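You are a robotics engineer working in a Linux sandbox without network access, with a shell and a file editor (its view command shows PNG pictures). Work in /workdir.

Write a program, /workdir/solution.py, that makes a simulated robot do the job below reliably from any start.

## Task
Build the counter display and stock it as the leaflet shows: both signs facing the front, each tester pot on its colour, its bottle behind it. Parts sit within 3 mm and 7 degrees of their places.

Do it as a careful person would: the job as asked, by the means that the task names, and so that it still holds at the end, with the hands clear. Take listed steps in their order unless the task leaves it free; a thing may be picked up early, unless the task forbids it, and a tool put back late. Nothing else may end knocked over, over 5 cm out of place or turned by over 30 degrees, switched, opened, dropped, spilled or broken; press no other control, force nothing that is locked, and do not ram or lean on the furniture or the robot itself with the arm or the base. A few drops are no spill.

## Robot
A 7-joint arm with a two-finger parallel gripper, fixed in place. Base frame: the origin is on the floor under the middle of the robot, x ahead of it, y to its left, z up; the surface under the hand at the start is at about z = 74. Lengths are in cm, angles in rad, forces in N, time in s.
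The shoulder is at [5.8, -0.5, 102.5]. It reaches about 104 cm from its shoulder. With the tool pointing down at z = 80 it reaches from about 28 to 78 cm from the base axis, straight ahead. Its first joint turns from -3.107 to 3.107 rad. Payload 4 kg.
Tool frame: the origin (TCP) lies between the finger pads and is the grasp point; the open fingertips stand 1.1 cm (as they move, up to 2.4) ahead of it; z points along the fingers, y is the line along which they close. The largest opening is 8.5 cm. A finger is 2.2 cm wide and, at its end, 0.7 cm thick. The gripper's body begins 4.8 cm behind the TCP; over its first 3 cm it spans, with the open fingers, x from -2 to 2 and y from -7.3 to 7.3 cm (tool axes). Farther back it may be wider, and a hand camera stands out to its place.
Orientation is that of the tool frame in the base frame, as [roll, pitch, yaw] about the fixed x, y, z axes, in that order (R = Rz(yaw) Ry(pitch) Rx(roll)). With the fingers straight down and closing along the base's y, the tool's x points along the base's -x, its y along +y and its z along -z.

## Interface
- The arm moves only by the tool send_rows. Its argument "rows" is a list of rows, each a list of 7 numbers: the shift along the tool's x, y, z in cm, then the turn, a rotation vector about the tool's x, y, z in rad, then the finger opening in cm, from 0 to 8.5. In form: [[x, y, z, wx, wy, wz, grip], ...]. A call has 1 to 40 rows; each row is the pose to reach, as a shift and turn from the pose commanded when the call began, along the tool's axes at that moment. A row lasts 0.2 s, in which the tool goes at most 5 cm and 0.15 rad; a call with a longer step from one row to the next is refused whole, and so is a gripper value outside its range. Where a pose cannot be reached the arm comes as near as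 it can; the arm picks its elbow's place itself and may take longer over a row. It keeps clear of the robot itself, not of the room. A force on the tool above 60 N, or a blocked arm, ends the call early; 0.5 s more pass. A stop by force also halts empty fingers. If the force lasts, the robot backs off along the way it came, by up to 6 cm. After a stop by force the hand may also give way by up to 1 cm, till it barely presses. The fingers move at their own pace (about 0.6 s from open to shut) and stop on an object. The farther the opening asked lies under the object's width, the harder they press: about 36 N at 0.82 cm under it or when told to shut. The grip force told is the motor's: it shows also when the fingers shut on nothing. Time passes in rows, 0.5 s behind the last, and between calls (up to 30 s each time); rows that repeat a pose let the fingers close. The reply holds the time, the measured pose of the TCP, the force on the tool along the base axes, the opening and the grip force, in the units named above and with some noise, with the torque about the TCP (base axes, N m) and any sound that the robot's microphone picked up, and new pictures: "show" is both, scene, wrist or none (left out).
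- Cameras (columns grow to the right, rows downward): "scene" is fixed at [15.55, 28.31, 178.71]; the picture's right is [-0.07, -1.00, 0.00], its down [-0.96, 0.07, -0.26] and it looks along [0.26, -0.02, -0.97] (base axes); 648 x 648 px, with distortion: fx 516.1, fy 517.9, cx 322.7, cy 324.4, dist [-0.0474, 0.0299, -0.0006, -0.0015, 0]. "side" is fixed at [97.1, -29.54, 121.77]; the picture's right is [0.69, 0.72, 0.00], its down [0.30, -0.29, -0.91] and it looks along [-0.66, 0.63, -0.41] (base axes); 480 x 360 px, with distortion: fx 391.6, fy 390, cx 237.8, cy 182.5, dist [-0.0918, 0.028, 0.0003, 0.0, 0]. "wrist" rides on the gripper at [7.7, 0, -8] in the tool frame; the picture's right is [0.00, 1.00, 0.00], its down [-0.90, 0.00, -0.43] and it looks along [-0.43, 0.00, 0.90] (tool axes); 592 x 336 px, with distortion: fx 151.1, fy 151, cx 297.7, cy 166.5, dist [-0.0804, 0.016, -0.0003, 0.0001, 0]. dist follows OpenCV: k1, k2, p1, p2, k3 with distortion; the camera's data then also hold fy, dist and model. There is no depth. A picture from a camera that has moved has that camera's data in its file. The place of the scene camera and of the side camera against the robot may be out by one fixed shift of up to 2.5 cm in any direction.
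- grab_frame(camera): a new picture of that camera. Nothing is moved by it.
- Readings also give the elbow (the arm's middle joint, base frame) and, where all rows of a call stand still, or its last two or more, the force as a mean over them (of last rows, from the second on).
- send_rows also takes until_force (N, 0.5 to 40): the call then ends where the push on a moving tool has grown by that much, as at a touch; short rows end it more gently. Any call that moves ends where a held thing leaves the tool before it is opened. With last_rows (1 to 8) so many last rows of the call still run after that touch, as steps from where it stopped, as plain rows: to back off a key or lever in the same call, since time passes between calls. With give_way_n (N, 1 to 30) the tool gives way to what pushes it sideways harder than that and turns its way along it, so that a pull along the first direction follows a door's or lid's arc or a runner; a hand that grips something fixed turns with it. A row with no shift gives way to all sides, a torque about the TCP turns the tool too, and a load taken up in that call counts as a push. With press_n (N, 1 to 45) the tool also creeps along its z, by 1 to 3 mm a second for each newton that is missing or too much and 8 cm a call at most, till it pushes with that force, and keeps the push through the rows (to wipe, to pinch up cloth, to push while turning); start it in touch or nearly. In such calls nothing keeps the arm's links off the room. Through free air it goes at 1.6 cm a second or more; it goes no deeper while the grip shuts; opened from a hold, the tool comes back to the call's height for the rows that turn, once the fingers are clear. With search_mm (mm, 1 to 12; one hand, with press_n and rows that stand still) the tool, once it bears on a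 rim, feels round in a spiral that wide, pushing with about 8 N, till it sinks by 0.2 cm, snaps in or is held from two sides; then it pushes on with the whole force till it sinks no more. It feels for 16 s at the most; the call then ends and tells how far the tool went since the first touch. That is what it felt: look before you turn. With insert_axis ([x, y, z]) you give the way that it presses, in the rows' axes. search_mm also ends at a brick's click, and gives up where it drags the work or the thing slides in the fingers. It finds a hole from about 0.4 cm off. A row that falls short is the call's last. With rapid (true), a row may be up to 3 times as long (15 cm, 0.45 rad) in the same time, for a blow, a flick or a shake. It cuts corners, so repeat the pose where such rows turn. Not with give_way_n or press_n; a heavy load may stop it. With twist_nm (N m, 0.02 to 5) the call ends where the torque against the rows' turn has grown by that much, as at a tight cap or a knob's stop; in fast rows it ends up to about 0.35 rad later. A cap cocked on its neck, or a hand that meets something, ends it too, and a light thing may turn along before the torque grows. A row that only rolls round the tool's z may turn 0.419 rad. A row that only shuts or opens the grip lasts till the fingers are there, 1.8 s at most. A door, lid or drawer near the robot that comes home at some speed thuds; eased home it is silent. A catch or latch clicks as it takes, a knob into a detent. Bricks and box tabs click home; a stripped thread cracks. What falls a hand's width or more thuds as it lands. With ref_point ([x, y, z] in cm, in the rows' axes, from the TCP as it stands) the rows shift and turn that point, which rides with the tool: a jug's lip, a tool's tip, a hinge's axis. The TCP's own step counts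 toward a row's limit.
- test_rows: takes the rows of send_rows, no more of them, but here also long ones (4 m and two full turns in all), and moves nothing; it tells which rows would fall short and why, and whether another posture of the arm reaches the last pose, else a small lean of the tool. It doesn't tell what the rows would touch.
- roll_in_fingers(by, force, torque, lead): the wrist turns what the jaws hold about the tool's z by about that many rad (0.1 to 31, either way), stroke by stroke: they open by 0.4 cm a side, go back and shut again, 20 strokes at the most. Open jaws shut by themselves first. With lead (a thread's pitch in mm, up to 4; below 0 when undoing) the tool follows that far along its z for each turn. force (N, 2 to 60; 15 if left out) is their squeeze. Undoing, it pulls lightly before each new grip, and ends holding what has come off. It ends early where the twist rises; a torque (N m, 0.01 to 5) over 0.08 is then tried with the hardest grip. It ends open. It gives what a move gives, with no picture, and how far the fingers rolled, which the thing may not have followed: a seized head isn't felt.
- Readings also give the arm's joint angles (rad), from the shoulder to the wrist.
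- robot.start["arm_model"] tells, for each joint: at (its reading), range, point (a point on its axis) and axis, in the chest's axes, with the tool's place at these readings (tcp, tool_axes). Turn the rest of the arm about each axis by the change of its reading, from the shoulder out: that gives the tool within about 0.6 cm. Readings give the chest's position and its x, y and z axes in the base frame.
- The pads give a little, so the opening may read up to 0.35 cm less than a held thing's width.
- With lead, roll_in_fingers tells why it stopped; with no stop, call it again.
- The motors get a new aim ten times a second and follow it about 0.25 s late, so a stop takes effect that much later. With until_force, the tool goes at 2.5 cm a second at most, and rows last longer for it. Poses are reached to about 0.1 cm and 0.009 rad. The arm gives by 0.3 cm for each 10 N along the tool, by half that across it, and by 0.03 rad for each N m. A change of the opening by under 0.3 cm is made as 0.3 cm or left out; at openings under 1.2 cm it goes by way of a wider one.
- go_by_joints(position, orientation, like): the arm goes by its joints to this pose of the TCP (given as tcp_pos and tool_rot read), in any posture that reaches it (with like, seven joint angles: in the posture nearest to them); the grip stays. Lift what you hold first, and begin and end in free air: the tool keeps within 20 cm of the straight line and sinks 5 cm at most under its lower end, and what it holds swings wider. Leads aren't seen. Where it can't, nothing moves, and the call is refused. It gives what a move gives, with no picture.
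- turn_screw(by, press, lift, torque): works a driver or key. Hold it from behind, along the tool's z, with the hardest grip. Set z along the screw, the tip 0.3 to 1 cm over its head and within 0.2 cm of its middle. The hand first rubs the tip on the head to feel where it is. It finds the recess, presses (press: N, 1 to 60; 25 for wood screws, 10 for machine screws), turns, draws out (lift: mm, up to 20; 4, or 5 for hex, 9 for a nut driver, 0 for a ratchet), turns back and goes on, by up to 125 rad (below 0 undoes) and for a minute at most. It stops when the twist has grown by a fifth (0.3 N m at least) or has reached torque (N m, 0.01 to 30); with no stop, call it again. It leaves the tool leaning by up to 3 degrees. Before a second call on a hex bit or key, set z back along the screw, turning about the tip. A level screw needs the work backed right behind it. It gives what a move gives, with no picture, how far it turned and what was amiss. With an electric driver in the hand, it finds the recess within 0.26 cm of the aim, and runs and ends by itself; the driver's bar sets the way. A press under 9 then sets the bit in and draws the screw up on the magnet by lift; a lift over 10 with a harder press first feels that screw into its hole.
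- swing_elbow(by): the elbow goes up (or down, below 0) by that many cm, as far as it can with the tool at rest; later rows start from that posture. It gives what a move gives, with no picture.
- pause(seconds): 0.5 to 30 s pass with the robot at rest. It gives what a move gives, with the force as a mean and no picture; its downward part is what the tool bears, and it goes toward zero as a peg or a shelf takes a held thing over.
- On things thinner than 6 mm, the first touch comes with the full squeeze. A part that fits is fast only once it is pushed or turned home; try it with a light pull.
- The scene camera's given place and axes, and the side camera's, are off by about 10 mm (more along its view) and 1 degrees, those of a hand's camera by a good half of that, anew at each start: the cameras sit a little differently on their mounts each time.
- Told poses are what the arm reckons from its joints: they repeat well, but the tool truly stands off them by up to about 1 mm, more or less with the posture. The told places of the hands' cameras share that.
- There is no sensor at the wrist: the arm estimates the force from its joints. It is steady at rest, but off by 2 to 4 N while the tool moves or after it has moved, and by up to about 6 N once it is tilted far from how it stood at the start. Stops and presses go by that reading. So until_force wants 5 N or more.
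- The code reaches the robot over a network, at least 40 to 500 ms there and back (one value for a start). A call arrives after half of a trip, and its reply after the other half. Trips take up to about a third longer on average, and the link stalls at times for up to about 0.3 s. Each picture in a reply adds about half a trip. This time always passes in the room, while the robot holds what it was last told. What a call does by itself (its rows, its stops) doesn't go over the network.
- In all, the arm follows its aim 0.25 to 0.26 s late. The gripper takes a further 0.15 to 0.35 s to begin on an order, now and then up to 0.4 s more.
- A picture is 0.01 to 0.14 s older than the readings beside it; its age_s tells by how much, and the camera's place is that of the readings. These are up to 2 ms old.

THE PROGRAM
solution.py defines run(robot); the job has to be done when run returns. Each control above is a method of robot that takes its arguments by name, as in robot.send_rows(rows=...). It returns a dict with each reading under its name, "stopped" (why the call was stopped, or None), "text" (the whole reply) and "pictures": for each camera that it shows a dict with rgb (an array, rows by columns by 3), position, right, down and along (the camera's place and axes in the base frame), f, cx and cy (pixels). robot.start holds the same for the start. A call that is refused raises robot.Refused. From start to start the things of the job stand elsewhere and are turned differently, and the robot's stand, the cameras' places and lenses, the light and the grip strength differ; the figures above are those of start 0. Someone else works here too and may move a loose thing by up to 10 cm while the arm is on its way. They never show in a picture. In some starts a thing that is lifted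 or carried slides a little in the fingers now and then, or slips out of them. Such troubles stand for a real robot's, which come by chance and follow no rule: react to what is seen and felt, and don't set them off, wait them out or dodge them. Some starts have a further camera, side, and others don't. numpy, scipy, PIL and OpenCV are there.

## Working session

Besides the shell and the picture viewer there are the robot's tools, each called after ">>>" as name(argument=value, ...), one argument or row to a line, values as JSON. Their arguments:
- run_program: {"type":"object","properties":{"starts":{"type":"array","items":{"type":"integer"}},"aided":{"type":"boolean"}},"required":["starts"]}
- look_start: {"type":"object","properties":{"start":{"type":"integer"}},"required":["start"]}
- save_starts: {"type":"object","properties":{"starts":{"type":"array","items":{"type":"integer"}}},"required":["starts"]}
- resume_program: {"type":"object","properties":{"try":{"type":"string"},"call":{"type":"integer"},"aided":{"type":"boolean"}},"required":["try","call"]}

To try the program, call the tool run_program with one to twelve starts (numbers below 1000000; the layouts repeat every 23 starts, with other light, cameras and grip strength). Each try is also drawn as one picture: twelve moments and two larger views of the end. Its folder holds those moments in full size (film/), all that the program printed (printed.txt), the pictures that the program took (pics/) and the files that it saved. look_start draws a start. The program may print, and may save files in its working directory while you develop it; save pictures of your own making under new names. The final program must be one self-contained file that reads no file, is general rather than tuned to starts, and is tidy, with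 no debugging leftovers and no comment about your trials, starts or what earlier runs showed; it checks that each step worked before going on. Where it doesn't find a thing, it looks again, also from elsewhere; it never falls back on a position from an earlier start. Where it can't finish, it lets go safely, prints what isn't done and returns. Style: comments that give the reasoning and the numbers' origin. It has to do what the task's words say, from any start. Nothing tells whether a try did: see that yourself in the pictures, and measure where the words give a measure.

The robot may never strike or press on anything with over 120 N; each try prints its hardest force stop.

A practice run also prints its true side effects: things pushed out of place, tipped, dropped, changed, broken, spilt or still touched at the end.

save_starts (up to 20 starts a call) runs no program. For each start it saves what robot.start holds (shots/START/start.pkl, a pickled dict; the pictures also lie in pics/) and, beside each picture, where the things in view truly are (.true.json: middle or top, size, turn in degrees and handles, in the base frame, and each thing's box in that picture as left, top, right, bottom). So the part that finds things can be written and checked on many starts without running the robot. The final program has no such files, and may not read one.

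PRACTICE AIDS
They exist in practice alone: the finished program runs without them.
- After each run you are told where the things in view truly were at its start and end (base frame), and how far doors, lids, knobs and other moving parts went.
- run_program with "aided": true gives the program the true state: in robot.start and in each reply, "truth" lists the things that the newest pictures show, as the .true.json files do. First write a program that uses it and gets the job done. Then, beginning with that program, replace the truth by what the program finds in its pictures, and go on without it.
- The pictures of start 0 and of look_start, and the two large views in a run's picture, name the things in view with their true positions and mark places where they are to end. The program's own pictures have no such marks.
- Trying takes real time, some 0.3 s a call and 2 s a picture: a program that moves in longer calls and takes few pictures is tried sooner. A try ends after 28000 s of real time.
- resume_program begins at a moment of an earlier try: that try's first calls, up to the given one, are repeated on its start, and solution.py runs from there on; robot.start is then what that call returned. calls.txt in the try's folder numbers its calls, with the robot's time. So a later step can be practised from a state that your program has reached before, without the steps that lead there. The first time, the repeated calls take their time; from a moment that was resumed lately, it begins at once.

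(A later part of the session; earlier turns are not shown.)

```bash
cd /workdir/dev; cat p4_bench.py
```

```text
# ---------------------------------------------------------------- knowing what is where

TABLE = 74.0  # as told; the base's fitted pose gives the exact height
TRAY = 0.4  # the height of a tray's floor

# Doubts in a pose, in cm along and rad about its axes.
UNCORRECTED = (2, 2, 2, 0.03, 0.03, 0.1)  # as seen by the camera with its told data
LEVEL = (1, 1, 0.05, 0.003, 0.003, 0.1)  # of a thing that stands level at a known height
FIXED = (1e-3,) * 6
NUDGED = (0.1, 0.1, 0.05, 0.003, 0.003, 0.01)  # of one that was measured a moment ago
TUMBLED = (2, 2, 0.7, 0.25, 0.25, 0.3)  # of one that has fallen
ASKEW = (0.5, 0.5, 0.15, 0.04, 0.04, 0.1)  # of such a one that has been found
SLID = (0.08, 0.04, 0.12, 0.003, 0.06, 0.003)  # in the tool's axes: between the pads a thing can only slide
FROM_AFAR = (8, 5, 3, 2, 1.5)  # pixels within which edges are sought, round by round; 8 are 1 cm at 19 cm

# floor: height of the part's foot over the table in its tray; sunk: its depth in its holder there;
# rests: its other ways to lie; proof: the least sum of outline score and edge support for a find.
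Looks = collections.namedtuple("Looks", "floor sunk rests proof")
ON_SIDE, ON_FACE, OVERTURNED = pose(pitch=np.pi / 2), pose(roll=np.pi / 2), pose(pitch=np.pi)
LOOKS = {
    SIDE: Looks(0.6, 1.05, [ON_SIDE, ON_FACE], 1.0),
    STEP: Looks(TRAY, 0, [], 1.0),
    HEADER: Looks(0.6, 1.05, [ON_FACE, inv(ON_FACE)], 0.95),
    SIGN: Looks(0.6, 1.05, [ON_FACE, inv(ON_FACE)], 1.0),
    POT: Looks(TRAY, 0, [ON_SIDE, OVERTURNED], 0.65),
    BOTTLE: Looks(TRAY, 0, [ON_SIDE, OVERTURNED], 0.65),
}


def resting(shape, turn, height):
    """The shape so turned, with its middle over the origin and its lowest point at that height."""
    points = apply(turn, shape.skin)
    low = 0 if turn[2, 2] > 0.99 else points[:, 2].min()
    return pose((*-apply(turn, shape.half[2] * UP)[:2], height - low)) @ turn


def upside_down(shape):
    return pose(shape.height * UP) @ OVERTURNED


def is_on_end(thing):
    return thing.shape is SIGN and abs(thing.place[2, 0]) > 0.7


def is_flat(thing):
    return thing.shape in SIGNS and abs(thing.place[2, 1]) > 0.55


class Bench:
    """What stands where on the table, and the looks and free moves that keep this up to date."""

    def __init__(self, robot):
        self.robot, self.arm = robot, Arm(robot)
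        self.base, self.table = Thing(BASE), TABLE
        self.sides = [Thing(SIDE), Thing(SIDE)]
        self.step, self.header, self.sign = Thing(STEP), Thing(HEADER), Thing(SIGN)
        self.bottles, self.pots = [Thing(BOTTLE) for _ in range(5)], [Thing(POT) for _ in range(5)]
        self.parts = [self.step, self.header, self.sign, *self.sides, *self.pots, *self.bottles]
        self.held = self.in_hand = None
        self.leaflet = self.basket = None
        self.strip = self.away = None  # the step's place in its tray; the way along the trays, away from the robot
        self.bumps = []  # where the fingertips have met something that has no model, such as a tray's rim

    def others(self, *but):
        return [t for t in (self.base, *self.parts) if t.place is not None and t not in but]

    def riders(self, host):
        """All that has been put on the host, and on those in turn."""
        return [rider for t in self.parts if t.host is host for rider in (t, *self.riders(t))]

    def relocate(self, thing, place):
        for rider in self.riders(thing):
            rider.place = place @ inv(thing.place) @ rider.place
        thing.place = place

    def lose(self, thing):
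        if thing.place is not None:
            thing.last, thing.place, thing.host = thing.place, None, None

    def on_end(self):
        """The front sign's poses on end in the sides' empty holders."""
        slots = [side.home for side in self.sides if side.host and side.home is not None]
        return [pose(slot[:3, 3], yaw_of(slot) + yaw) @ resting(SIGN, turn, 0)
                for slot in slots for yaw in (-np.pi / 2, np.pi / 2) for turn in (ON_SIDE, inv(ON_SIDE))]

    # ------------------------------------------------------------ keeping clear

    def clearance(self, tools, opening, but=None):
        """The gap around the hand at these poses."""
        return self.gap(np.vstack([apply(tool, hand_shape(round(opening, 1)).skin) for tool in tools]), but)

    def gap(self, points, but=None):
        """The least distance, up to 3 cm, from the points to the room. What is lost counts where it was last."""
        least = min(3.0, points[:, 2].min() - self.table,
                    *(t.distance(points).min() for t in (self.leaflet, self.basket) if t))
        lost = [Thing(t.shape, t.last) for t in self.parts if t.place is None and t.last is not None]
        for thing in self.others(self.held, but) + lost + self.bumps:
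            near = norm(points - thing.middle, axis=1) < norm(thing.shape.half) + 3
            if near.any():
                least = min(least, thing.distance(points[near]).min())
        return least

    def room(self, tool, opening):
        """The gap around the hand and what it holds; that has to pass 0.5 cm higher, over the trays' holders."""
        gap = self.clearance([tool], opening)
        if self.held:
            load = apply(tool @ self.in_hand, self.held.shape.skin)
            gap = min(gap, self.gap(load), load[:, 2].min() - self.table - 0.5)
        return gap

    def climb(self, tool, rise, opening):
        """Goals that lead up from the pose without losing room: straight up, or else first aside. None if none do."""
        arm, need = self.arm, min(self.room(tool, opening), 1) - 0.1
        for shift in (np.zeros(3), *4 * around(8), *8 * around(8)):
            aside = arm.within_reach(pose(shift) @ tool)
            goals = [aside] * bool(shift.any()) + [arm.within_reach(raised(aside, rise))]
            if arm.reaches(goals[-1]) and all(self.room(step, opening) > need for step in arm.path(tool, goals, 1.5)):
                return goals
        return None

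    def is_free(self, start, goal, opening):
        """Whether the straight way leaves 2 cm of room; near an end that has less, it has to gain from there."""
        way = [start, *self.arm.path(start, [goal], 2)]
        steps = [untwist(inv(a) @ b) for a, b in zip(way, way[1:])]
        gone = np.cumsum([0] + [max(norm(s[:3]), 10 * norm(s[3:])) for s in steps])
        needs = np.minimum(self.room(start, opening) + 0.3 * gone, self.room(goal, opening) + 0.3 * (gone[-1] - gone))
        return all(self.room(tool, opening) > min(need, 2) - 0.1 for tool, need in zip(way, needs))

    def go(self, goal, grip=None, **options):
        """Goes up, across and down to the goal, on the lowest such way that is free."""
        opening, ends = max(self.arm.width, grip or 0), (self.arm.tool, self.arm.within_reach(goal))
        # An empty hand stays over a bottle's height, in case one has been moved into its way.
        rises = [(0 if self.held else max(self.table + 10 - end[2, 3], 0)) + np.arange(0, 26, 2.5) for end in ends]
        climb = functools.cache(lambda k, rise: self.climb(ends[k], rise, opening) if rise else [])
        for first, last in sorted(itertools.product(*rises), key=sum):
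            up, down = climb(0, first), climb(1, last)
            if up is not None and down is not None and self.is_free([ends[0], *up][-1], [ends[1], *down][-1], opening):
                note("   go", first, len(up), last, len(down))  #D
                return self.move(*up, *down[::-1], ends[1], grip=grip, **options)
        raise Trouble("the hand has no free way")

    def move(self, *goals, **options):
        if not self.arm.move(*goals, **options):
            raise Trouble(self.arm.reply["stopped"] or "the arm fell short")

    # ------------------------------------------------------------ looking

    def view(self):
        if self.held:
            self.held.place = self.arm.tool @ self.in_hand
        return self.arm.view()

    def look(self, goal, grip=0):
        self.go(goal, None if self.held else grip, rest=3, show="wrist")
        return self.view()

    def look_at(self, point, heading, lean, distance, tallest=None):
        """A view of the point, from farther off if the hand has no room or might meet a part whose place is unknown."""
        tallest = tallest or max([BOTTLE.height] + [t.shape.height for t in self.parts if t.place is None])
        for distance in np.arange(distance, 50):
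            goal = self.arm.within_reach(self.arm.aimed(point, heading, lean, distance))
            if self.room(goal, self.arm.width if self.held else 0) > 2 and goal[2, 3] > self.table + tallest + 4.5:
                break
        return self.look(goal)

    def look_round(self, point):
        """Three slanting views and one from above; between them they tell the height of what they show."""
        bearing = self.arm.bearing(point)
        turns = ((-2.1, 0.25), (-0.7, -0.25), (0.2, 0.25), (2.1, 0.25))
        order = 1 if self.arm.winding(self.arm.tool) < 0 else -1
        return [self.look_at(point, bearing + turn, lean, 21) for turn, lean in turns[::order]]

    def look_over(self, bearing, turn=0.0, lean=-0.5, radius=40):
        """A wide view from 26 cm over the table, well over the tallest part."""
        at = self.arm.shoulder + radius * np.array([np.cos(bearing), np.sin(bearing), 0])
        return self.look(tool_pose((*at[:2], self.table + 26), bearing + turn, lean))

    def look_wide(self, middle):
        """Views of the table on both sides of the middle."""
        return [self.look_over(self.arm.bearing(middle) + d, turn, lean, radius) for d, turn, lean, radius in
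                ((-0.5, 0, -0.5, 40), (-0.3, -1.5, -0.2, 52), (0.5, 0, -0.5, 40), (0.3, 1.5, -0.2, 52))]

    # ------------------------------------------------------------ the first survey

    def survey(self):
        """Finds the base, corrects the hand camera on it, reads its colours and finds the parts."""
        for _ in range(3):
            views, close = self.correct_camera()
            # They disagree if the base was moved between them; one spoilt view does no harm.
            supports = [Fit(self.base, self.base.place, [view], FIXED, (1.5,)).support for view in views + close]
            note("agree", np.array(supports))  #D
            if sorted(supports)[1] > 0.6:
                break
        else:
            raise Halt("the views of the base do not agree")
        self.read_colours(views, close)
        if not self.spot(self.step, views, self.base.middle, 45):
            self.find(self.step)
        self.strip = pose(self.step.place[:3, 3], yaw_of(self.step.place))
        self.away = self.strip[:3, 0] * np.sign(self.strip[:3, 0] @ (self.base.middle - self.arm.shoulder))
        self.find_leaflet(views)
        mirrored = apply(inv(self.strip), self.base.middle)[1] > 0
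        self.basket = Thing(BASKET, self.strip @ pose(yaw=np.pi * mirrored))
        for thing in self.parts:
            if thing is not self.step:
                self.spot(thing, views, self.base.middle, 45)
        if self.header.place is None:  # the hand may go low only once the tallest part's place is known
            self.find(self.header)

    def sight_base(self, view, middle, radius, guesses=()):
        """The view with the base's pose as it alone shows it, as a list of one or none."""
        found = candidates(self.base, pose(self.table * UP), [view], middle, radius, 3)
        fits = [Fit(self.base, guess, [view], UNCORRECTED, (14, 9, 5, 3, 2, 1.5))
                for guess in [*guesses, *(place for place, _ in found)]]
        return [(view, fit.place) for fit in sorted(fits, key=lambda f: -f.support) if fit.support > 0.7][:1]

    def correct_camera(self):
        """Gives the wide and the close views of the base on which the camera was corrected.

        Both are needed: only the close ones tell the camera's height from the table's, and only the wide ones,
        with the base far to one side, tell a turn of the camera from a turn of the base.
        """
        arm, scene = self.arm, self.robot.start["pictures"]["scene"]
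        arm.lens.correct(np.zeros(10))
        self.table = TABLE
        aim = scene["position"] + np.array(scene["along"]) * (TABLE - scene["position"][2]) / scene["along"][2]
        for shift in (0, -0.7, 0.7, -1.4, 1.4):
            view = self.look_over(arm.bearing(aim) + shift)
            first = self.sight_base(view, view.camera[:3, 3], 40)
            if first:
                break
        else:
            raise Halt("the base is nowhere to be seen")
        middle = first[0][1][:3, 3]
        views = [view, *self.look_wide(middle)]
        more = [sighting for view in views[1:] for sighting in self.sight_base(view, middle, 6)]
        self.base.place = calibrate(arm.lens, first + more)
        note("cal", arm.lens.fix, off_truth(self.base))  #D
        # From as near as shows the whole base, and from all round it. The header board stands 30 cm or more aside.
        middle, bearing = self.base.middle, arm.bearing(self.base.middle)
        close = [self.look_at(middle, bearing + turn, lean, distance, BOTTLE.height) for turn, lean, distance in
                 ((1.5, 0.45, 20), (1.5, -0.3, 19), (0, -0.2, 19), (-1.6, 0.1, 19), (-2.6, 0.45, 20))]
        for _ in range(2):  # the first round may lose views, as the height can still be 2 cm off
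            sightings = [seen for view in views + close for seen in self.sight_base(view, middle, 3, [self.base.place])]
            if sightings:
                self.base.place = calibrate(arm.lens, sightings)
            note("cal", len(sightings), arm.lens.fix, off_truth(self.base))  #D
        self.table = self.base.place[2, 3]
        return views, close

    def read_colours(self, wide, close):
        """Takes the grey table and trays for white, then gives each tester the hue of its well's dot."""
        line = np.arange(-30, 31)
        ground = np.stack([*np.meshgrid(line, line), np.zeros((61, 61))], -1) + self.base.place[:3, 3]
        colours = np.vstack([view.sample(view.project(ground))[view.sees(ground)] for view in wide])
        colours = colours[colours.min(1) > 50]
        self.arm.lens.white *= np.median(colours / colours.mean(1, keepdims=True), axis=0)
        for i, (pot, bottle) in enumerate(zip(self.pots, self.bottles)):
            dot = apply(self.base.place, 0.4 * around(8) + [(i - 2) * PITCH, BASE_WELL_Y, 1])
            pot.hue = bottle.hue = np.angle(hue_of(colour_at(dot, close)))
        note("hues", np.degrees([p.hue for p in self.pots]))  #D

    def find_leaflet(self, views):
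        """The leaflet stands beyond the kit. If its foot is not clearly seen, it is taken to stand close behind it."""
        far = max((apply(t.place, t.shape.skin) @ self.away).max() for t in (self.base, self.step))
        edge = pose(self.base.place[:3, 3], np.arctan2(*self.away[1::-1]))
        edge = edge @ pose((far - self.base.middle @ self.away, 0, 0))
        foot, score = foot_line(views, edge, 42)
        note("leaflet", score, untwist(inv(edge) @ foot))  #D
        self.leaflet = Thing(LEAFLET, (foot if score > 0.45 else edge @ pose((5, 0, 0))) @ pose(pitch=0.33))

    # ------------------------------------------------------------ finding

    def shows(self, view, thing):
        """Whether enough of the thing's outline is in view to tell if it is there."""
        return Match(view, thing, thing.place, 1.5, self.others(thing)).expected >= 25

    def refit(self, thing, views, slack, least=0.45, reaches=(5, 3, 2, 1.5)):
        """Measures a thing anew where it should be. Tells whether it is there."""
        frame = pose(thing.place[:3, 3], yaw_of(thing.place))
        fit = Fit(thing, thing.place, views, slack, reaches, self.others(thing), frame)
        note("fit", thing.shape.name, "sup", fit.support, fit.expected, "d", untwist(inv(thing.place) @ fit.place), off_truth(thing, fit.place))  #D
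        if fit.support > least:
            self.relocate(thing, fit.place)
        return fit.support > least

    def slack_of(self, thing):
        """Where a loose thing may be off: in a holder a plate has play to lean, and a fallen thing is free."""
        if tilt_of(thing.place) > 0.2 or not thing.sunk and tilt_of(thing.place) > 0.02:
            return ASKEW
        slack = list(LEVEL)
        if thing.sunk:
            slack[4 if thing.shape is SIDE else 3] = 0.04
        return slack

    def guesses(self, thing, views, middle, radius, fallen):
        """Where these views show such a part, as it stands in its tray or, if `fallen`, in any way. Likeliest first."""
        shape, looks, others = thing.shape, LOOKS[thing.shape], self.others(thing)
        # Many white things look like a side's narrow top, so it needs more candidates.
        rests = [(np.eye(4), looks.floor, 20 if shape is SIDE else 8, False)]
        if fallen:
            levels = [TRAY / 2, BASE.height] + [STEP_TOP] * (self.step.host is not None)
            rests += [(turn, level, 3, True) for turn, level in itertools.product([np.eye(4), *looks.rests], levels)]
        trials, found = [], []
        if fallen and shape is SIGN:  # it shows too little from above to be picked out in these places
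            seat = self.base.place @ pose((0, BASE_GROOVE_Y, 1))
            trials += [(place, 0.5, True) for place in (seat, seat @ pose(yaw=np.pi), *self.on_end())]
        for turn, level, count, free in rests:
            # Of an overturned pot only the white underside shows from above.
            sought = Thing(shape) if shape is POT and turn is OVERTURNED else thing
            places = candidates(sought, resting(shape, turn, self.table + level), views, middle, radius, count)
            if shape is BOTTLE and turn is ON_SIDE:  # only its edges tell its cap from its foot
                places += [(place @ upside_down(shape), score) for place, score in places]
            if shape in SIGNS and turn[2, 2] > 0.5:  # or its front from its back
                places += [(place @ pose(yaw=np.pi), score) for place, score in places]
            trials += [(place, score, free) for place, score in places]
        for place, score, free in trials:
            guess = Thing(shape, place, thing.hue, 0 if free else looks.sunk)
            if free:
                fit = Fit(guess, place, views, TUMBLED, FROM_AFAR, others, pose(guess.middle, yaw_of(place)))
            else:
                fit = Fit(guess, place, views, self.slack_of(guess), others=others)
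            # Freer guesses all fit a little better.
            guess.place, merit = fit.place, fit.support + score - 0.06 * free
            if fallen and shape in SIGNS and fit.place[2, 1] < 0.55:  # the holders' slots have a sign's outline, too
                merit -= 0.25 * (not any(shows_print(guess, view, others) for view in views))
            guess.log = (round(float(merit), 2), round(float(fit.support), 2), round(float(np.degrees(tilt_of(fit.place)))), fit.expected)  #D
            if shape is POT and fit.place[2, 2] < -0.7 and fit.support > 0.7:
                guess.hue = None  # its lid shows as too thin a band to read; nothing else fits that well
            if merit > looks.proof and self.is_plausible(guess, views, others):
                found.append((merit, guess))
        found = [guess for _, guess in sorted(found, key=lambda pair: -pair[0])]
        note("spot", shape.name, [g.log for g in found[:3]], off_truth(thing, found[0].place) if found else "NONE")  #D
        return [g for k, g in enumerate(found) if all(norm(g.middle - better.middle) > 4 for better in found[:k])]

    def spot(self, thing, views, middle, radius, fallen=False):
        """Takes the likeliest guess for the part's pose. Tells whether there is one."""
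        for guess in self.guesses(thing, views, middle, radius, fallen)[:1]:
            thing.place, thing.sunk = guess.place, guess.sunk
        return thing.place is not None

    def is_plausible(self, guess, views, others):
        """Within reach, not in the table nor in another thing nor a drawing on the leaflet, and of the right colour."""
        core = apply(guess.place, np.linspace(0.4, 0.9, 4)[:, None] * guess.shape.height * UP)
        return (norm((guess.middle - self.arm.shoulder)[:2]) < 92
                and apply(guess.place, guess.shape.skin)[:, 2].min() > self.table - 0.5
                and all(t.distance(core).min() > 0.15 for t in others)
                and not (self.leaflet and self.leaflet.distance(core).max() < -1)
                and (guess.hue is None or has_its_hue(guess, guess.place, views, others)))

    def spot_base(self, views):
        """Looks for the base, with what is on it, within the 10 cm that it may have been moved."""
        base, fits = self.base, []
        for guess, _ in [(base.place, 0), *candidates(base, pose(self.table * UP), views, base.middle, 13, 5)]:
            riders = [Thing(t.shape, guess @ inv(base.place) @ t.place) for t in self.riders(base)]
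            fits.append(Fit(base, guess, views, LEVEL, FROM_AFAR, riders + [self.held] * bool(self.held)))
        fit = best_fit(fits)
        note("base?", fit.support, fit.expected, off_truth(base, fit.place))  #D
        if fit.support > 0.65 and fit.expected > 55:  # fully stocked, it shows about 60 edge points in one view
            self.relocate(base, fit.place)
            return True
        return False

    def find_base(self):
        middle = self.base.middle
        front = yaw_of(self.base.place) - np.pi / 2
        for heading, lean in ((front + 0.4, 0), (front - 1.2, -0.2), (front + 1.6, -0.2), (front + 2.7, -0.2)):
            if self.spot_base([self.look_at(middle, heading, lean, 28)]):
                return
        if not self.spot_base(self.look_wide(middle)):
            raise Halt("the base is nowhere to be seen")

    def take_stock(self, views, middle):
        """Checks what else stands near the middle, as it may have been moved or knocked over too."""
        loose = [t for t in self.others(self.held) if t.host is None or t.hue is not None]
        near = [t for t in loose if norm((t.middle - middle)[:2]) < 16]
        moved = []
        for thing in near:
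            fit = Fit(thing, thing.place, views, self.slack_of(thing), others=self.others(thing))
            if fit.expected > 80 and fit.support < 0.45:
                moved.append(thing)
        note("stock", len(near), [t.shape.name for t in moved])  #D
        if self.base in moved:
            moved.remove(self.base)
            self.spot_base(views)
        for thing in moved:
            self.lose(thing)
        for thing in moved:
            if not self.spot(thing, views, thing.last[:3, 3], 12, fallen=True):
                thing.place = thing.last  # an obstacle still; it is looked for when its turn comes

    def find_near(self, thing, point):
        """Looks for a part from close by. One that shows at the edge of these views gets views of its own."""
        for _ in range(2):
            point = np.r_[point[:2], self.table + 2]
            views = self.look_round(point)
            self.take_stock(views, point)
            if not self.spot(thing, views, point, 14, fallen=True):
                break
            if norm((thing.middle - point)[:2]) < 8:
                return True
            point, thing.place = thing.middle, None
        return False

    def find(self, thing):
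        """Looks for a part around its last place, then at what is most like it on the whole table."""
        self.lose(thing)
        if thing.last is None or not self.find_near(thing, thing.last[:3, 3]):
            guesses = self.guesses(thing, self.look_wide(self.base.middle), self.base.middle, 45, True)
            if not any(self.find_near(thing, guess.middle) for guess in guesses[:3]):
                raise Stuck("it is nowhere to be seen")

    def look_at_face(self, sign):
        heading = np.arctan2(*-sign.place[1::-1, 1])
        return self.look_at(sign.middle + 0.2 * sign.shape.height * UP, heading, 0.55, 16)

    def face(self, sign):
        """Looks at a sign's face, and at the other if this one is blank; turns its pose to have the print in front."""
        if (self.base.middle - sign.middle) @ sign.place[:3, 1] > 0:
            sign.place = sign.place @ pose(yaw=np.pi)
        for _ in range(2):
            view = self.look_at_face(sign)
            if is_on_end(sign):  # a blank back did not tell which long edge is its top
                sign.place = max((sign.place, sign.place @ upside_down(SIGN)),
                                 key=lambda place: teal_at_top(Thing(SIGN, place), view, self.others(sign)).mean())
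            there = self.refit(sign, [view], self.slack_of(sign), 0.4)
            note("print", there, shows_print(sign, view, self.others(sign)))  #D
            if there and shows_print(sign, view, self.others(sign)):
                return view
            sign.place = sign.place @ pose(yaw=np.pi)
        raise Trouble("its print is not to be seen")
```

```bash
cd /workdir/dev; cat p5_job.py | head -380
```

```text
# ---------------------------------------------------------------- the job

PINCH = 0.8  # from the fingertips to the point of the pads that is aimed at the part
SEATED = 0.22  # a part that stops this near its seat's height is in; with one end on the rim it is 0.4 cm higher

# width: between the fingers; opening: on the way in; loose: on the way out; low: height of the fingertips on
# the upright part; headings: of the tool on the part; turns: those that leave it as it was; depth: of its hole.
Handling = collections.namedtuple("Handling", "width opening loose low headings turns depth")
LEANS = (0, -0.15, 0.15, -0.3, 0.3, -0.42, 0.42, -0.55, 0.55)
SPINS = [pose(yaw=k * np.pi / 12) for k in range(24)]
FLIPS = [pose((0, 0, SIDE.height * k), yaw, np.pi * k) for k in (0, 1) for yaw in (0, np.pi)]
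HANDLING = {
    # By its edges: across its faces the hand would be too wide to pass the header board behind it.
    SIDE: Handling(5.4, 6.4, 6.1, 3.3, [0], FLIPS, 1.0),
    STEP: Handling(5.6, 7.0, 6.3, 0.25, [0, np.pi], [np.eye(4)], 1.0),
    # It tips once it leans by 2.3 degrees (0.25 cm of foot under 6.3 cm); barely open fingers allow it only 1.
    HEADER: Handling(0.5, 2.6, 0.85, 9.5, [0, np.pi], [np.eye(4)], 1.0),
    # The finger behind it has only 2 mm to spare to the middle pot.
    SIGN: Handling(0.4, 2.2, 0.85, 1.35, [0, np.pi], [np.eye(4)], 0.8),
    POT: Handling(3.4, 4.7, 4.1, 1.4, [0], SPINS, 0.8),
    # By its cap, which keeps the hand above the header board.
    BOTTLE: Handling(2.1, 3.8, 2.8, 5.3, [0], SPINS, 0.8),
}
# Caught at 45 degrees and set down at 45 degrees the other way, a lying part stands.
SLANTS = (0, -0.3, 0.3, -0.42, 0.42, -0.55, 0.55, -0.8, 0.8)

# start: the part's pose; grasp: the tool's pose in the part's frame; bite: how far the tips pass the pinch.
Plan = collections.namedtuple("Plan", "cost how start grasp bite goal", defaults=(None,) * 5)


def cheapest(plans):
    return min(plans, key=lambda plan: plan.cost, default=Plan(np.inf))


def points_down(tool):
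    """Whether the fingers are within 60 degrees of plumb, and close on a line within 29 degrees of level."""
    return tool[2, 2] < -0.5 and abs(tool[2, 1]) < 0.48


def pinching(width):
    """The tool's pose relative to the point that its pads hold."""
    return pose((0, 0, PINCH - tip_ahead(width)))


def grasp_on(shape, heading, lean):
    """The tool's pose in the part's frame. A leaning finger's corner, 1.1 cm aside, stays as high as a level tip."""
    how = HANDLING[shape]
    height = how.low + PINCH * np.cos(lean) + 1.1 * abs(np.sin(lean))
    return tool_pose(height * UP, heading, lean) @ pinching(how.width)


def catches(thing):
    """Ways to catch a fallen part: a frame in it whose y is the line of closing, and its width along that."""
    if thing.shape is SIGN:
        if is_flat(thing):  # by its long edges, aiming at the face that lies on top
            return [(pose((x, 0.2 * thing.place[2, 1], 1.45)) @ ON_FACE, 2.9) for x in (0, -2.5, 2.5)]
        # By its faces; in its groove the open fingers have room only between two pots.
        return [(pose((x, 0, 2)), 0.4) for x in ((0,) if is_on_end(thing) else (0, -PITCH / 2, PITCH / 2))]
    if thing.shape is STEP:  # off its middle, if a side is in the hand's way there
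        return [(pose((x, 0, 1.05)), 5.6) for x in (-PITCH, PITCH)]
    # The last of each, from end to end, is for a part that has rolled up against something.
    return {SIDE: [(pose(3.25 * UP), 5.4), (pose(3.25 * UP, np.pi / 2), 0.8), (pose(3.25 * UP) @ ON_FACE, 6.5)],
            POT: [(pose(1.8 * UP), 3.4), (pose(1.6 * UP) @ ON_FACE, 3.2)],
            BOTTLE: [(pose(3.4 * UP), 2.6), (pose(1.2 * UP), 2.6), (pose(6.2 * UP), 2.1),
                     (pose(3.6 * UP) @ ON_FACE, 7.2)]}.get(thing.shape, [])


def fingertips(tool, opening):
    """The corners of both fingers' ends, which are 2.2 cm wide and 0.7 cm thick."""
    corners = itertools.product((-1.1, 1.1), (0, 0.7), (-1, 1))
    return apply(tool, [(x, s * (opening / 2 + y), tip_ahead(opening)) for x, y, s in corners])


class Job(Bench):
    """The leaflet's steps, each with its checks and its ways back from trouble."""

    def __init__(self, robot):
        super().__init__(robot)
        base, step = self.base, self.step

        def row(things, host, xs, y):
            return [(t, host, pose((x, y, host.shape.height - HANDLING[t.shape].depth))) for t, x in zip(things, xs)]

        wells = PITCH * np.arange(-2, 3)
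        # In the leaflet's order: the part, what it goes into, and its pose in that.
        self.steps = (row(self.sides, base, (-SLOT_X, SLOT_X), BASE_SLOT_Y)
                      + [(step, base, pose((0, BASE_SLOT_Y, STEP_TOP - STEP.height)))]
                      + row([self.header], step, [0], STEP_GROOVE_Y) + row(self.bottles, step, wells, STEP_WELL_Y)
                      + row(self.pots, base, wells, BASE_WELL_Y) + row([self.sign], base, [0], BASE_GROOVE_Y))
        self.seats = {thing: seat for thing, _, seat in self.steps}
        self.taken = self.gripped = None

    # ------------------------------------------------------------ choosing a grasp

    def cost(self, tool, opening, thing, seen, lift):
        """What speaks against this pose of the hand at the thing: little room, a poor view of `seen`, a wound wrist."""
        arm = self.arm
        winding = abs(arm.winding(tool))
        if not (points_down(tool) and winding <= 2.9 and arm.reaches(tool) and arm.reaches(backed(tool, lift))):
            return np.inf
        gaps = np.array([self.clearance([backed(tool, length)], opening, thing) for length in (0, 1.5, 4, 8)])
        if gaps.min() < 0.05:
            return np.inf
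        hidden = 0
        if seen:
            view = arm.view_from(backed(tool, 0 if seen is thing else 3), opening)
            points = apply(seen.place, seen.shape.edges(apply(inv(seen.place), view.camera[:3, 3]))[0])
            points = points[norm((points - tool[:3, 3])[:, :2], axis=1) < 9]
            hidden = 1 - view.sees(points, self.others(seen, thing)).sum() / max(len(points), 1)
        return np.mean(0.5 / gaps) + 2 * hidden + max(winding - 2.3, 0) + 3 * abs(tool[2, 1])

    def approach(self, thing, how, start, tool):
        """A plan for taking the part at this pose of the tool, drawn back till the tips clear what lies under them."""
        floor = apply(start, thing.shape.skin)[:, 2].min()
        bite = PINCH * -tool[2, 2] + 1.1 * abs(tool[2, 0])
        while points_down(tool) and bite > 0.1:
            tips = np.vstack([fingertips(tool, opening) for opening in (how.width, how.opening)])
            if tips[:, 2].min() > floor + 0.1 - 3 * abs(tool[2, 1]) and self.gap(tips, thing) > 0.1:
                cost = self.cost(tool, how.opening, thing, thing, self.over(thing, tool, how.width) + 1)
                return Plan(cost, how, start, inv(start) @ tool, bite)
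            tool, bite = backed(tool, 0.05), bite - 0.05
        return Plan(np.inf)

    def aim(self, plan, thing, goals, host=None):
        """The plan with the goal that suits its grasp best. Each goal comes with a cost of its own."""
        best = Plan(np.inf)
        for extra, goal in goals:
            if plan.cost + extra < best.cost:
                cost = plan.cost + extra + self.cost(goal @ plan.grasp, plan.how.loose, thing, host, 4)
                best = cheapest([best, plan._replace(cost=cost, goal=goal)])
        return best

    def turned(self, thing, goal):
        return [(0, goal @ turn) for turn in HANDLING[thing.shape].turns]

    def plan(self, thing, goal, host):
        """The best way to carry a part that stands about upright into its seat, or None."""
        how, best = HANDLING[thing.shape], Plan(np.inf)
        starts = [thing.place @ turn for turn in how.turns if tilt_of(thing.place @ turn) < 0.6]
        for lean, heading in itertools.product(LEANS, how.headings):
            if abs(lean) + 0.4 < best.cost:
                grasp = grasp_on(thing.shape, heading, lean)
                take = cheapest(self.approach(thing, how, start, start @ grasp) for start in starts)
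                take = take._replace(cost=take.cost + abs(lean))
                if take.cost < best.cost:
                    best = cheapest([best, self.aim(take, thing, self.turned(thing, goal), host)])
        if best.cost < np.inf:  #D
            note("plan", thing.shape.name, best.cost, "lean", angles_of(best.grasp)[1], "wind", self.arm.winding(best.start @ best.grasp), self.arm.winding(best.goal @ best.grasp))  #D
        return best if best.cost < np.inf else None

    def spares(self, thing):
        """Poses on flat, free spots: where the step lay in its tray or, till that is taken, on the base."""
        if self.step.home is None:
            return [self.base.place @ pose((0, 3.3, BASE.height)) @ spin for spin in SPINS[::2]]
        spots = [pose((x, 0, 0)) for x in (0, -8, 8)]
        free = [spot for spot in spots if self.gap(apply(self.strip @ spot, 2 * around(8) + 3 * UP), thing) > 2.5]
        # The tray's floor is flat for at least 0.7 cm around the step's place.
        return [self.strip @ spot @ spin for spot in free for spin in SPINS[::2]
                if (abs(apply(spot @ spin, thing.shape.skin)[:, :2]) < STEP.half[:2] + 0.7).all()]

    def stages(self, thing):
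        """Goals on the spare spots: upright or, at the cost of more moves, lying; best so that it can be stood up.

        A flat sign is caught by its long edges, and one finger would end up under its foot. So it is first stood
        on end in a holder. From there it is taken by its faces and put on a corner, to be swung down onto its foot.
        """
        shape, spots = thing.shape, self.spares(thing)
        goals = [(0, place) for place in (self.on_end() if is_flat(thing) else spots)]
        if shape is STEP:
            return goals
        if shape is SIGN and not is_flat(thing):
            return goals + [(abs(tilt), spot @ resting(shape, pose(pitch=tilt), 0))
                            for spot in spots for tilt in (-0.7, 0.7, -1.0, 1.0, -1.3, 1.3)]
        opening = HANDLING[shape].opening
        for spot in spots:
            # The next grasp has to lean far toward the end that is to go up: along the spot's x.
            extra = 3 + sum(min(2.5, *(self.cost(spot @ tool_pose(3 * UP, 0, lean) @ spin, opening, thing, None, 3)
                                       for spin in SPINS[::12])) for lean in (0.6, 0.8))
            turns = (ON_FACE, inv(ON_FACE)) if shape is SIGN else (ON_SIDE, ON_SIDE @ pose(yaw=np.pi))
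            goals += [(extra, spot @ resting(shape, turn, 0)) for turn in turns]
        return goals

    def plan_rescue(self, thing):
        """The best way to carry a fallen or hemmed-in part to the spare spot, or None."""
        place, takes = thing.place, []
        if is_flat(thing) and abs(place[2, 2]) < 0.2:  # its bloom widens it, which the fit takes for a slight roll
            starts = [place @ pose(1.45 * UP, roll=np.arctan(place[2, 2] / place[2, 1])) @ pose(-1.45 * UP)]
        elif not thing.shape.is_round:
            starts = [place @ turn for turn in HANDLING[thing.shape].turns[::2]]
        elif abs(place[2, 2]) > 0.95:
            starts = [place @ turn for turn in SPINS[:12:2]]
        else:  # spun so that its y is level
            starts = [place @ pose(yaw=np.arctan2(place[2, 1], place[2, 0]))]
        for start, (frame, width), side, lean in itertools.product(starts, catches(thing), (1, -1), SLANTS):
            how = HANDLING[thing.shape]._replace(width=width, opening=width + 1.2, loose=width + 0.7)
            x, y, z = side * (start @ frame)[:3, 1]
            tool = tool_pose((start @ frame)[:3, 3], np.arctan2(x, -y), 0, -np.arcsin(np.clip(z, -1, 1)))
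            take = self.approach(thing, how, start, tool @ pose(pitch=lean) @ pinching(width))
            if take.cost < np.inf:
                takes.append(take._replace(cost=take.cost + abs(lean) + 2 * max(0.6 - take.bite, 0)))
        best, goals = Plan(np.inf), self.stages(thing)
        for take in sorted(takes, key=lambda plan: plan.cost):
            worthwhile = [(extra, goal) for extra, goal in goals if take.cost + extra + 0.3 < best.cost]
            best = cheapest([best, self.aim(take, thing, worthwhile)])
        if best.cost < np.inf:  #D
            note("STAGE", thing.shape.name, best.cost, "takes", len(takes), "w", best.how.width, "bite", best.bite, "lean", angles_of(best.start @ best.grasp)[1:], angles_of(best.goal @ best.grasp)[1], "tilt", np.degrees(tilt_of(best.start)), np.degrees(tilt_of(best.goal)))  #D
        return best if best.cost < np.inf else None

    # ------------------------------------------------------------ taking

    def fetch(self, thing, host, seat):
        """Takes the part; if no grasp suits, it or the base is first put handier. Gives the seat, turned to suit."""
        staged = False
        for _ in range(7):
            views = [self.face(thing)] if thing.shape in SIGNS and not is_flat(thing) else []
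            plan = self.plan(thing, host.place @ seat, host)
            if plan:
                self.take(thing, plan, views)
                return inv(host.place) @ plan.goal
            plan = catches(thing) and not staged and self.plan_rescue(thing)
            if plan:
                self.take(thing, plan, views)
                self.set_down(plan.goal)
                self.withdraw(thing)
                if not is_on_end(thing):  # it may have rolled or toppled
                    self.find(thing)
                staged = tilt_of(thing.place) < 0.1
            elif tilt_of(thing.place) > 0.1:
                if not (catches(thing) and self.drag(thing)):
                    break
            elif self.base.distance(apply(thing.place, thing.shape.skin)).min() < 0.3:  # it would be drawn along
                break
            elif not self.draw_till(lambda: self.plan(thing, host.place @ seat, host), (2, 4, 7, 10)):
                break
        self.bumps = []
        raise Stuck("no grasp suits it")

    def drag(self, thing):
        """Draws a fallen part to where it has more room, under the shut fingertips. Tells whether they get at it."""
        arm, skin = self.arm, apply(thing.place, thing.shape.skin)
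        obstacles = [*self.others(thing), *self.bumps, self.leaflet, self.basket]
        shift = max(3.5 * around(12), key=lambda shift: sum(min(3, *(t.distance(skin + k * shift).min()
                                                                     for t in obstacles)) for k in (0.2, 0.5, 1)))
        top = np.r_[thing.middle[:2], skin[norm((skin - thing.middle)[:, :2], axis=1) < 1.5, 2].max()]
        tools = [pose(top) @ spin @ tool_pose((0, 0, 0), 0, lean) @ pose(-tip_ahead(0) * UP)
                 for spin in SPINS for lean in LEANS[:5]]
        costs = [sum(self.cost(pose(k * shift + 0.4 * UP) @ tool, 0, thing, None, 4) for k in (0, 1))
                 + tilt_of(tool @ OVERTURNED) for tool in tools]
        note("DRAG", shift, min(costs))  #D
        if min(costs) == np.inf:
            return False
        tool = tools[np.argmin(costs)]
        self.go(raised(tool, 3), 0)
        arm.move(raised(tool, -1.5), pace=0.3, until_force=6)
        arm.move(pose(shift) @ arm.tool, pace=0.25, press_n=6, insert_axis=(-arm.tool[2, :3]).tolist())
        self.move(raised(arm.tool, 4), pace=1)
        thing.place = pose(shift) @ thing.place
        self.find(thing)
        return True

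    def over(self, thing, tool, width):
        """How far the hand has to draw back for its tips to be level with the thing's top."""
        return apply(thing.place, thing.shape.skin)[:, 2].max() - fingertips(tool, width)[:, 2].min()

    def take(self, thing, plan, views):
        arm, how, grasp = self.arm, plan.how, plan.grasp
        thing.place = plan.start
        over, slack = self.over(thing, thing.place @ grasp, how.width), self.slack_of(thing)
        # From above a bottle's height: what stands around may have been moved since it was last seen.
        hover = max(over + 3, self.table + 10.5 - (thing.place @ grasp)[2, 3])
        views.append(self.look(backed(thing.place @ grasp, hover), how.opening))
        if not self.refit(thing, views[-1:], slack):
            raise Trouble("it is not where it was")
        tool = thing.place @ grasp
        self.move(backed(tool, over + 1), rest=1)
        # Where there is little to hold, the tips feel for the floor: that is surer than its height as seen.
        if not arm.move(backed(tool, -0.8 * (plan.bite < 0.6)), pace=0.5, until_force=8, rest=3, show="wrist"):
            bump = Shape("bump", [Solid((0, 0, tip_ahead(how.opening) + 0.5), (2.2, 0.7, 1))])
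            self.bumps += [Thing(bump, arm.tool @ pose((0, s * (how.opening / 2 + 0.35), 0))) for s in (-1, 1)]
            # The tips come forward as they shut.
            self.move(backed(arm.tool, tip_ahead(how.width) - tip_ahead(how.opening) + 0.06), rest=3, show="wrist")
        views.append(self.view())
        short = (arm.tool - tool)[2, 3]
        note("bite", plan.bite, plan.bite - short)  #D
        if plan.bite - short < 0.05:
            raise Trouble("the fingers met something")
        if self.shows(views[-1], thing):  # if it is hidden, the width of the grip will tell
            if not (self.refit(thing, views[-1:], slack, 0.3) and self.refit(thing, views, slack, 0.4)):
                raise Trouble("it is not between the fingers")
        self.grip(thing, plan._replace(grasp=inv(thing.place) @ backed(thing.place @ grasp, short)))

    def grip(self, thing, plan):
        """Shuts the fingers on the thing, measures how it sits in them and lifts it."""
        arm, how, grasp = self.arm, plan.how, plan.grasp
        aside = apply(inv(arm.tool), (thing.place @ grasp)[:3, 3])[0]
        if abs(aside) > 0.3:
            arm.move(pose(aside * arm.tool[:3, 0] * [1, 1, 0]) @ arm.tool, pace=0.3, until_force=8)
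        arm.stay(6, grip=how.width - 1)
        note("closed", arm.width, arm.reply["finger_force"])  #D
        if abs(arm.width - how.width) > 0.3:
            raise Trouble("the fingers missed it")
        # The pads centre and square it; only where it sits along them is left to measure.
        off = untwist(inv(arm.tool) @ thing.place @ grasp)
        self.gripped = self.in_hand = twist(off * [1, 0, 1, 0, 1, 0]) @ inv(grasp)
        if thing.home is None:
            thing.home = arm.tool @ self.in_hand
        self.held, self.taken, self.bumps = thing, plan._replace(cost=0), []
        self.move(backed(arm.tool, 2.5), pace=0.7, rest=0)
        thing.sunk, thing.host = 0, None

    def holds(self):
        return self.held and self.arm.width > self.taken.how.width - 0.25

    def by_faces(self):
        """Whether a plate is held by its faces; no other grip is as narrow."""
        return self.taken.how.width < 1

    def check_hand(self, view):
        """Makes sure that the part is still held, and measures its foot's place if it has clearly moved in the grip.

        How far it has slid down hardly shows to a camera that looks along it, so that is left to touch.
        A plate that is held by its faces it sees edge on, which tells too little.
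        """
        arm, thing = self.arm, self.held
        if not self.holds():
            raise Trouble("it slipped out")
        if self.by_faces():
            return
        thing.place, others = arm.tool @ self.gripped, self.others(thing)
        pinch = arm.tool @ pose((tip_ahead(arm.width) - PINCH) * UP)
        unmoved = Fit(thing, thing.place, [view], FIXED, (1.5,), others)
        fit = best_fit(Fit(thing, raised(thing.place, -down), [view], SLID, others=others, frame=pinch)
                       for down in (0, 0.4, 0.8, 1.2))
        note("HAND", thing.shape.name, unmoved.support, fit.support, fit.expected, "foot", (fit.place - thing.place)[:3, 3], "r", untwist(inv(arm.tool) @ fit.place @ inv(self.gripped))[4], off_truth(thing), "w", arm.width)  #D
        _HANDS.append((view.number, thing.shape.name, thing.place, [(t.shape.name, t.place) for t in others]))  #D
        if fit.support > max(0.55, unmoved.support + 0.15):
            thing.place = raised(fit.place, (thing.place - fit.place)[2, 3])
        self.in_hand = inv(arm.tool) @ thing.place

    # ------------------------------------------------------------ putting

    def sees_host(self, host, view, slack=(0.5, 0.5, 0.05, 0.003, 0.003, 0.03), least=0.62):
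        """Measures the display in this view. The step's edges are faint against the base, so either will do."""
        seen = self.refit(self.base, [view], slack, least)
        if host is self.base:
            return seen
        if seen:  # the sides let the step sway along its length only; starting from there, errors do not add up
            seat = self.base.place @ self.seats[host]
            self.relocate(host, seat @ pose(((inv(seat) @ host.place)[0, 3], 0, 0)))
        return self.refit(host, [view], NUDGED if seen else slack, least - 0.07) or seen

    def holding_at(self, place, height=0.0):
        """The tool's pose at which the held part is that high over the place."""
        return raised(place, height) @ inv(self.in_hand)

    def height_over(self, place):
        return (self.arm.tool @ self.in_hand - place)[2, 3]

    def lower(self, place, start):
        """Lowers the part from that height over the place till it touches; gives its height then."""
        self.arm.move(self.holding_at(place, start), self.holding_at(place, -1), pace=0.15, until_force=6)
        if not self.holds():
            raise Trouble("it slipped out")
        return self.height_over(place)

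    def hover(self, host, seat):
        """Brings the part over its seat, following the base if that was moved. Gives the seat, turned anew if so."""
        depth = HANDLING[self.held.shape].depth
        for _ in range(3):
            view = self.look(self.holding_at(host.place @ seat, depth + 3.5))
            self.check_hand(view)
            if self.sees_host(host, view):
                return seat
            note("HOST MOVED")  #D
            before = self.base.place
            self.find_base()
            if norm((self.base.place - before)[:3, 3]) < 0.5:
                break
```

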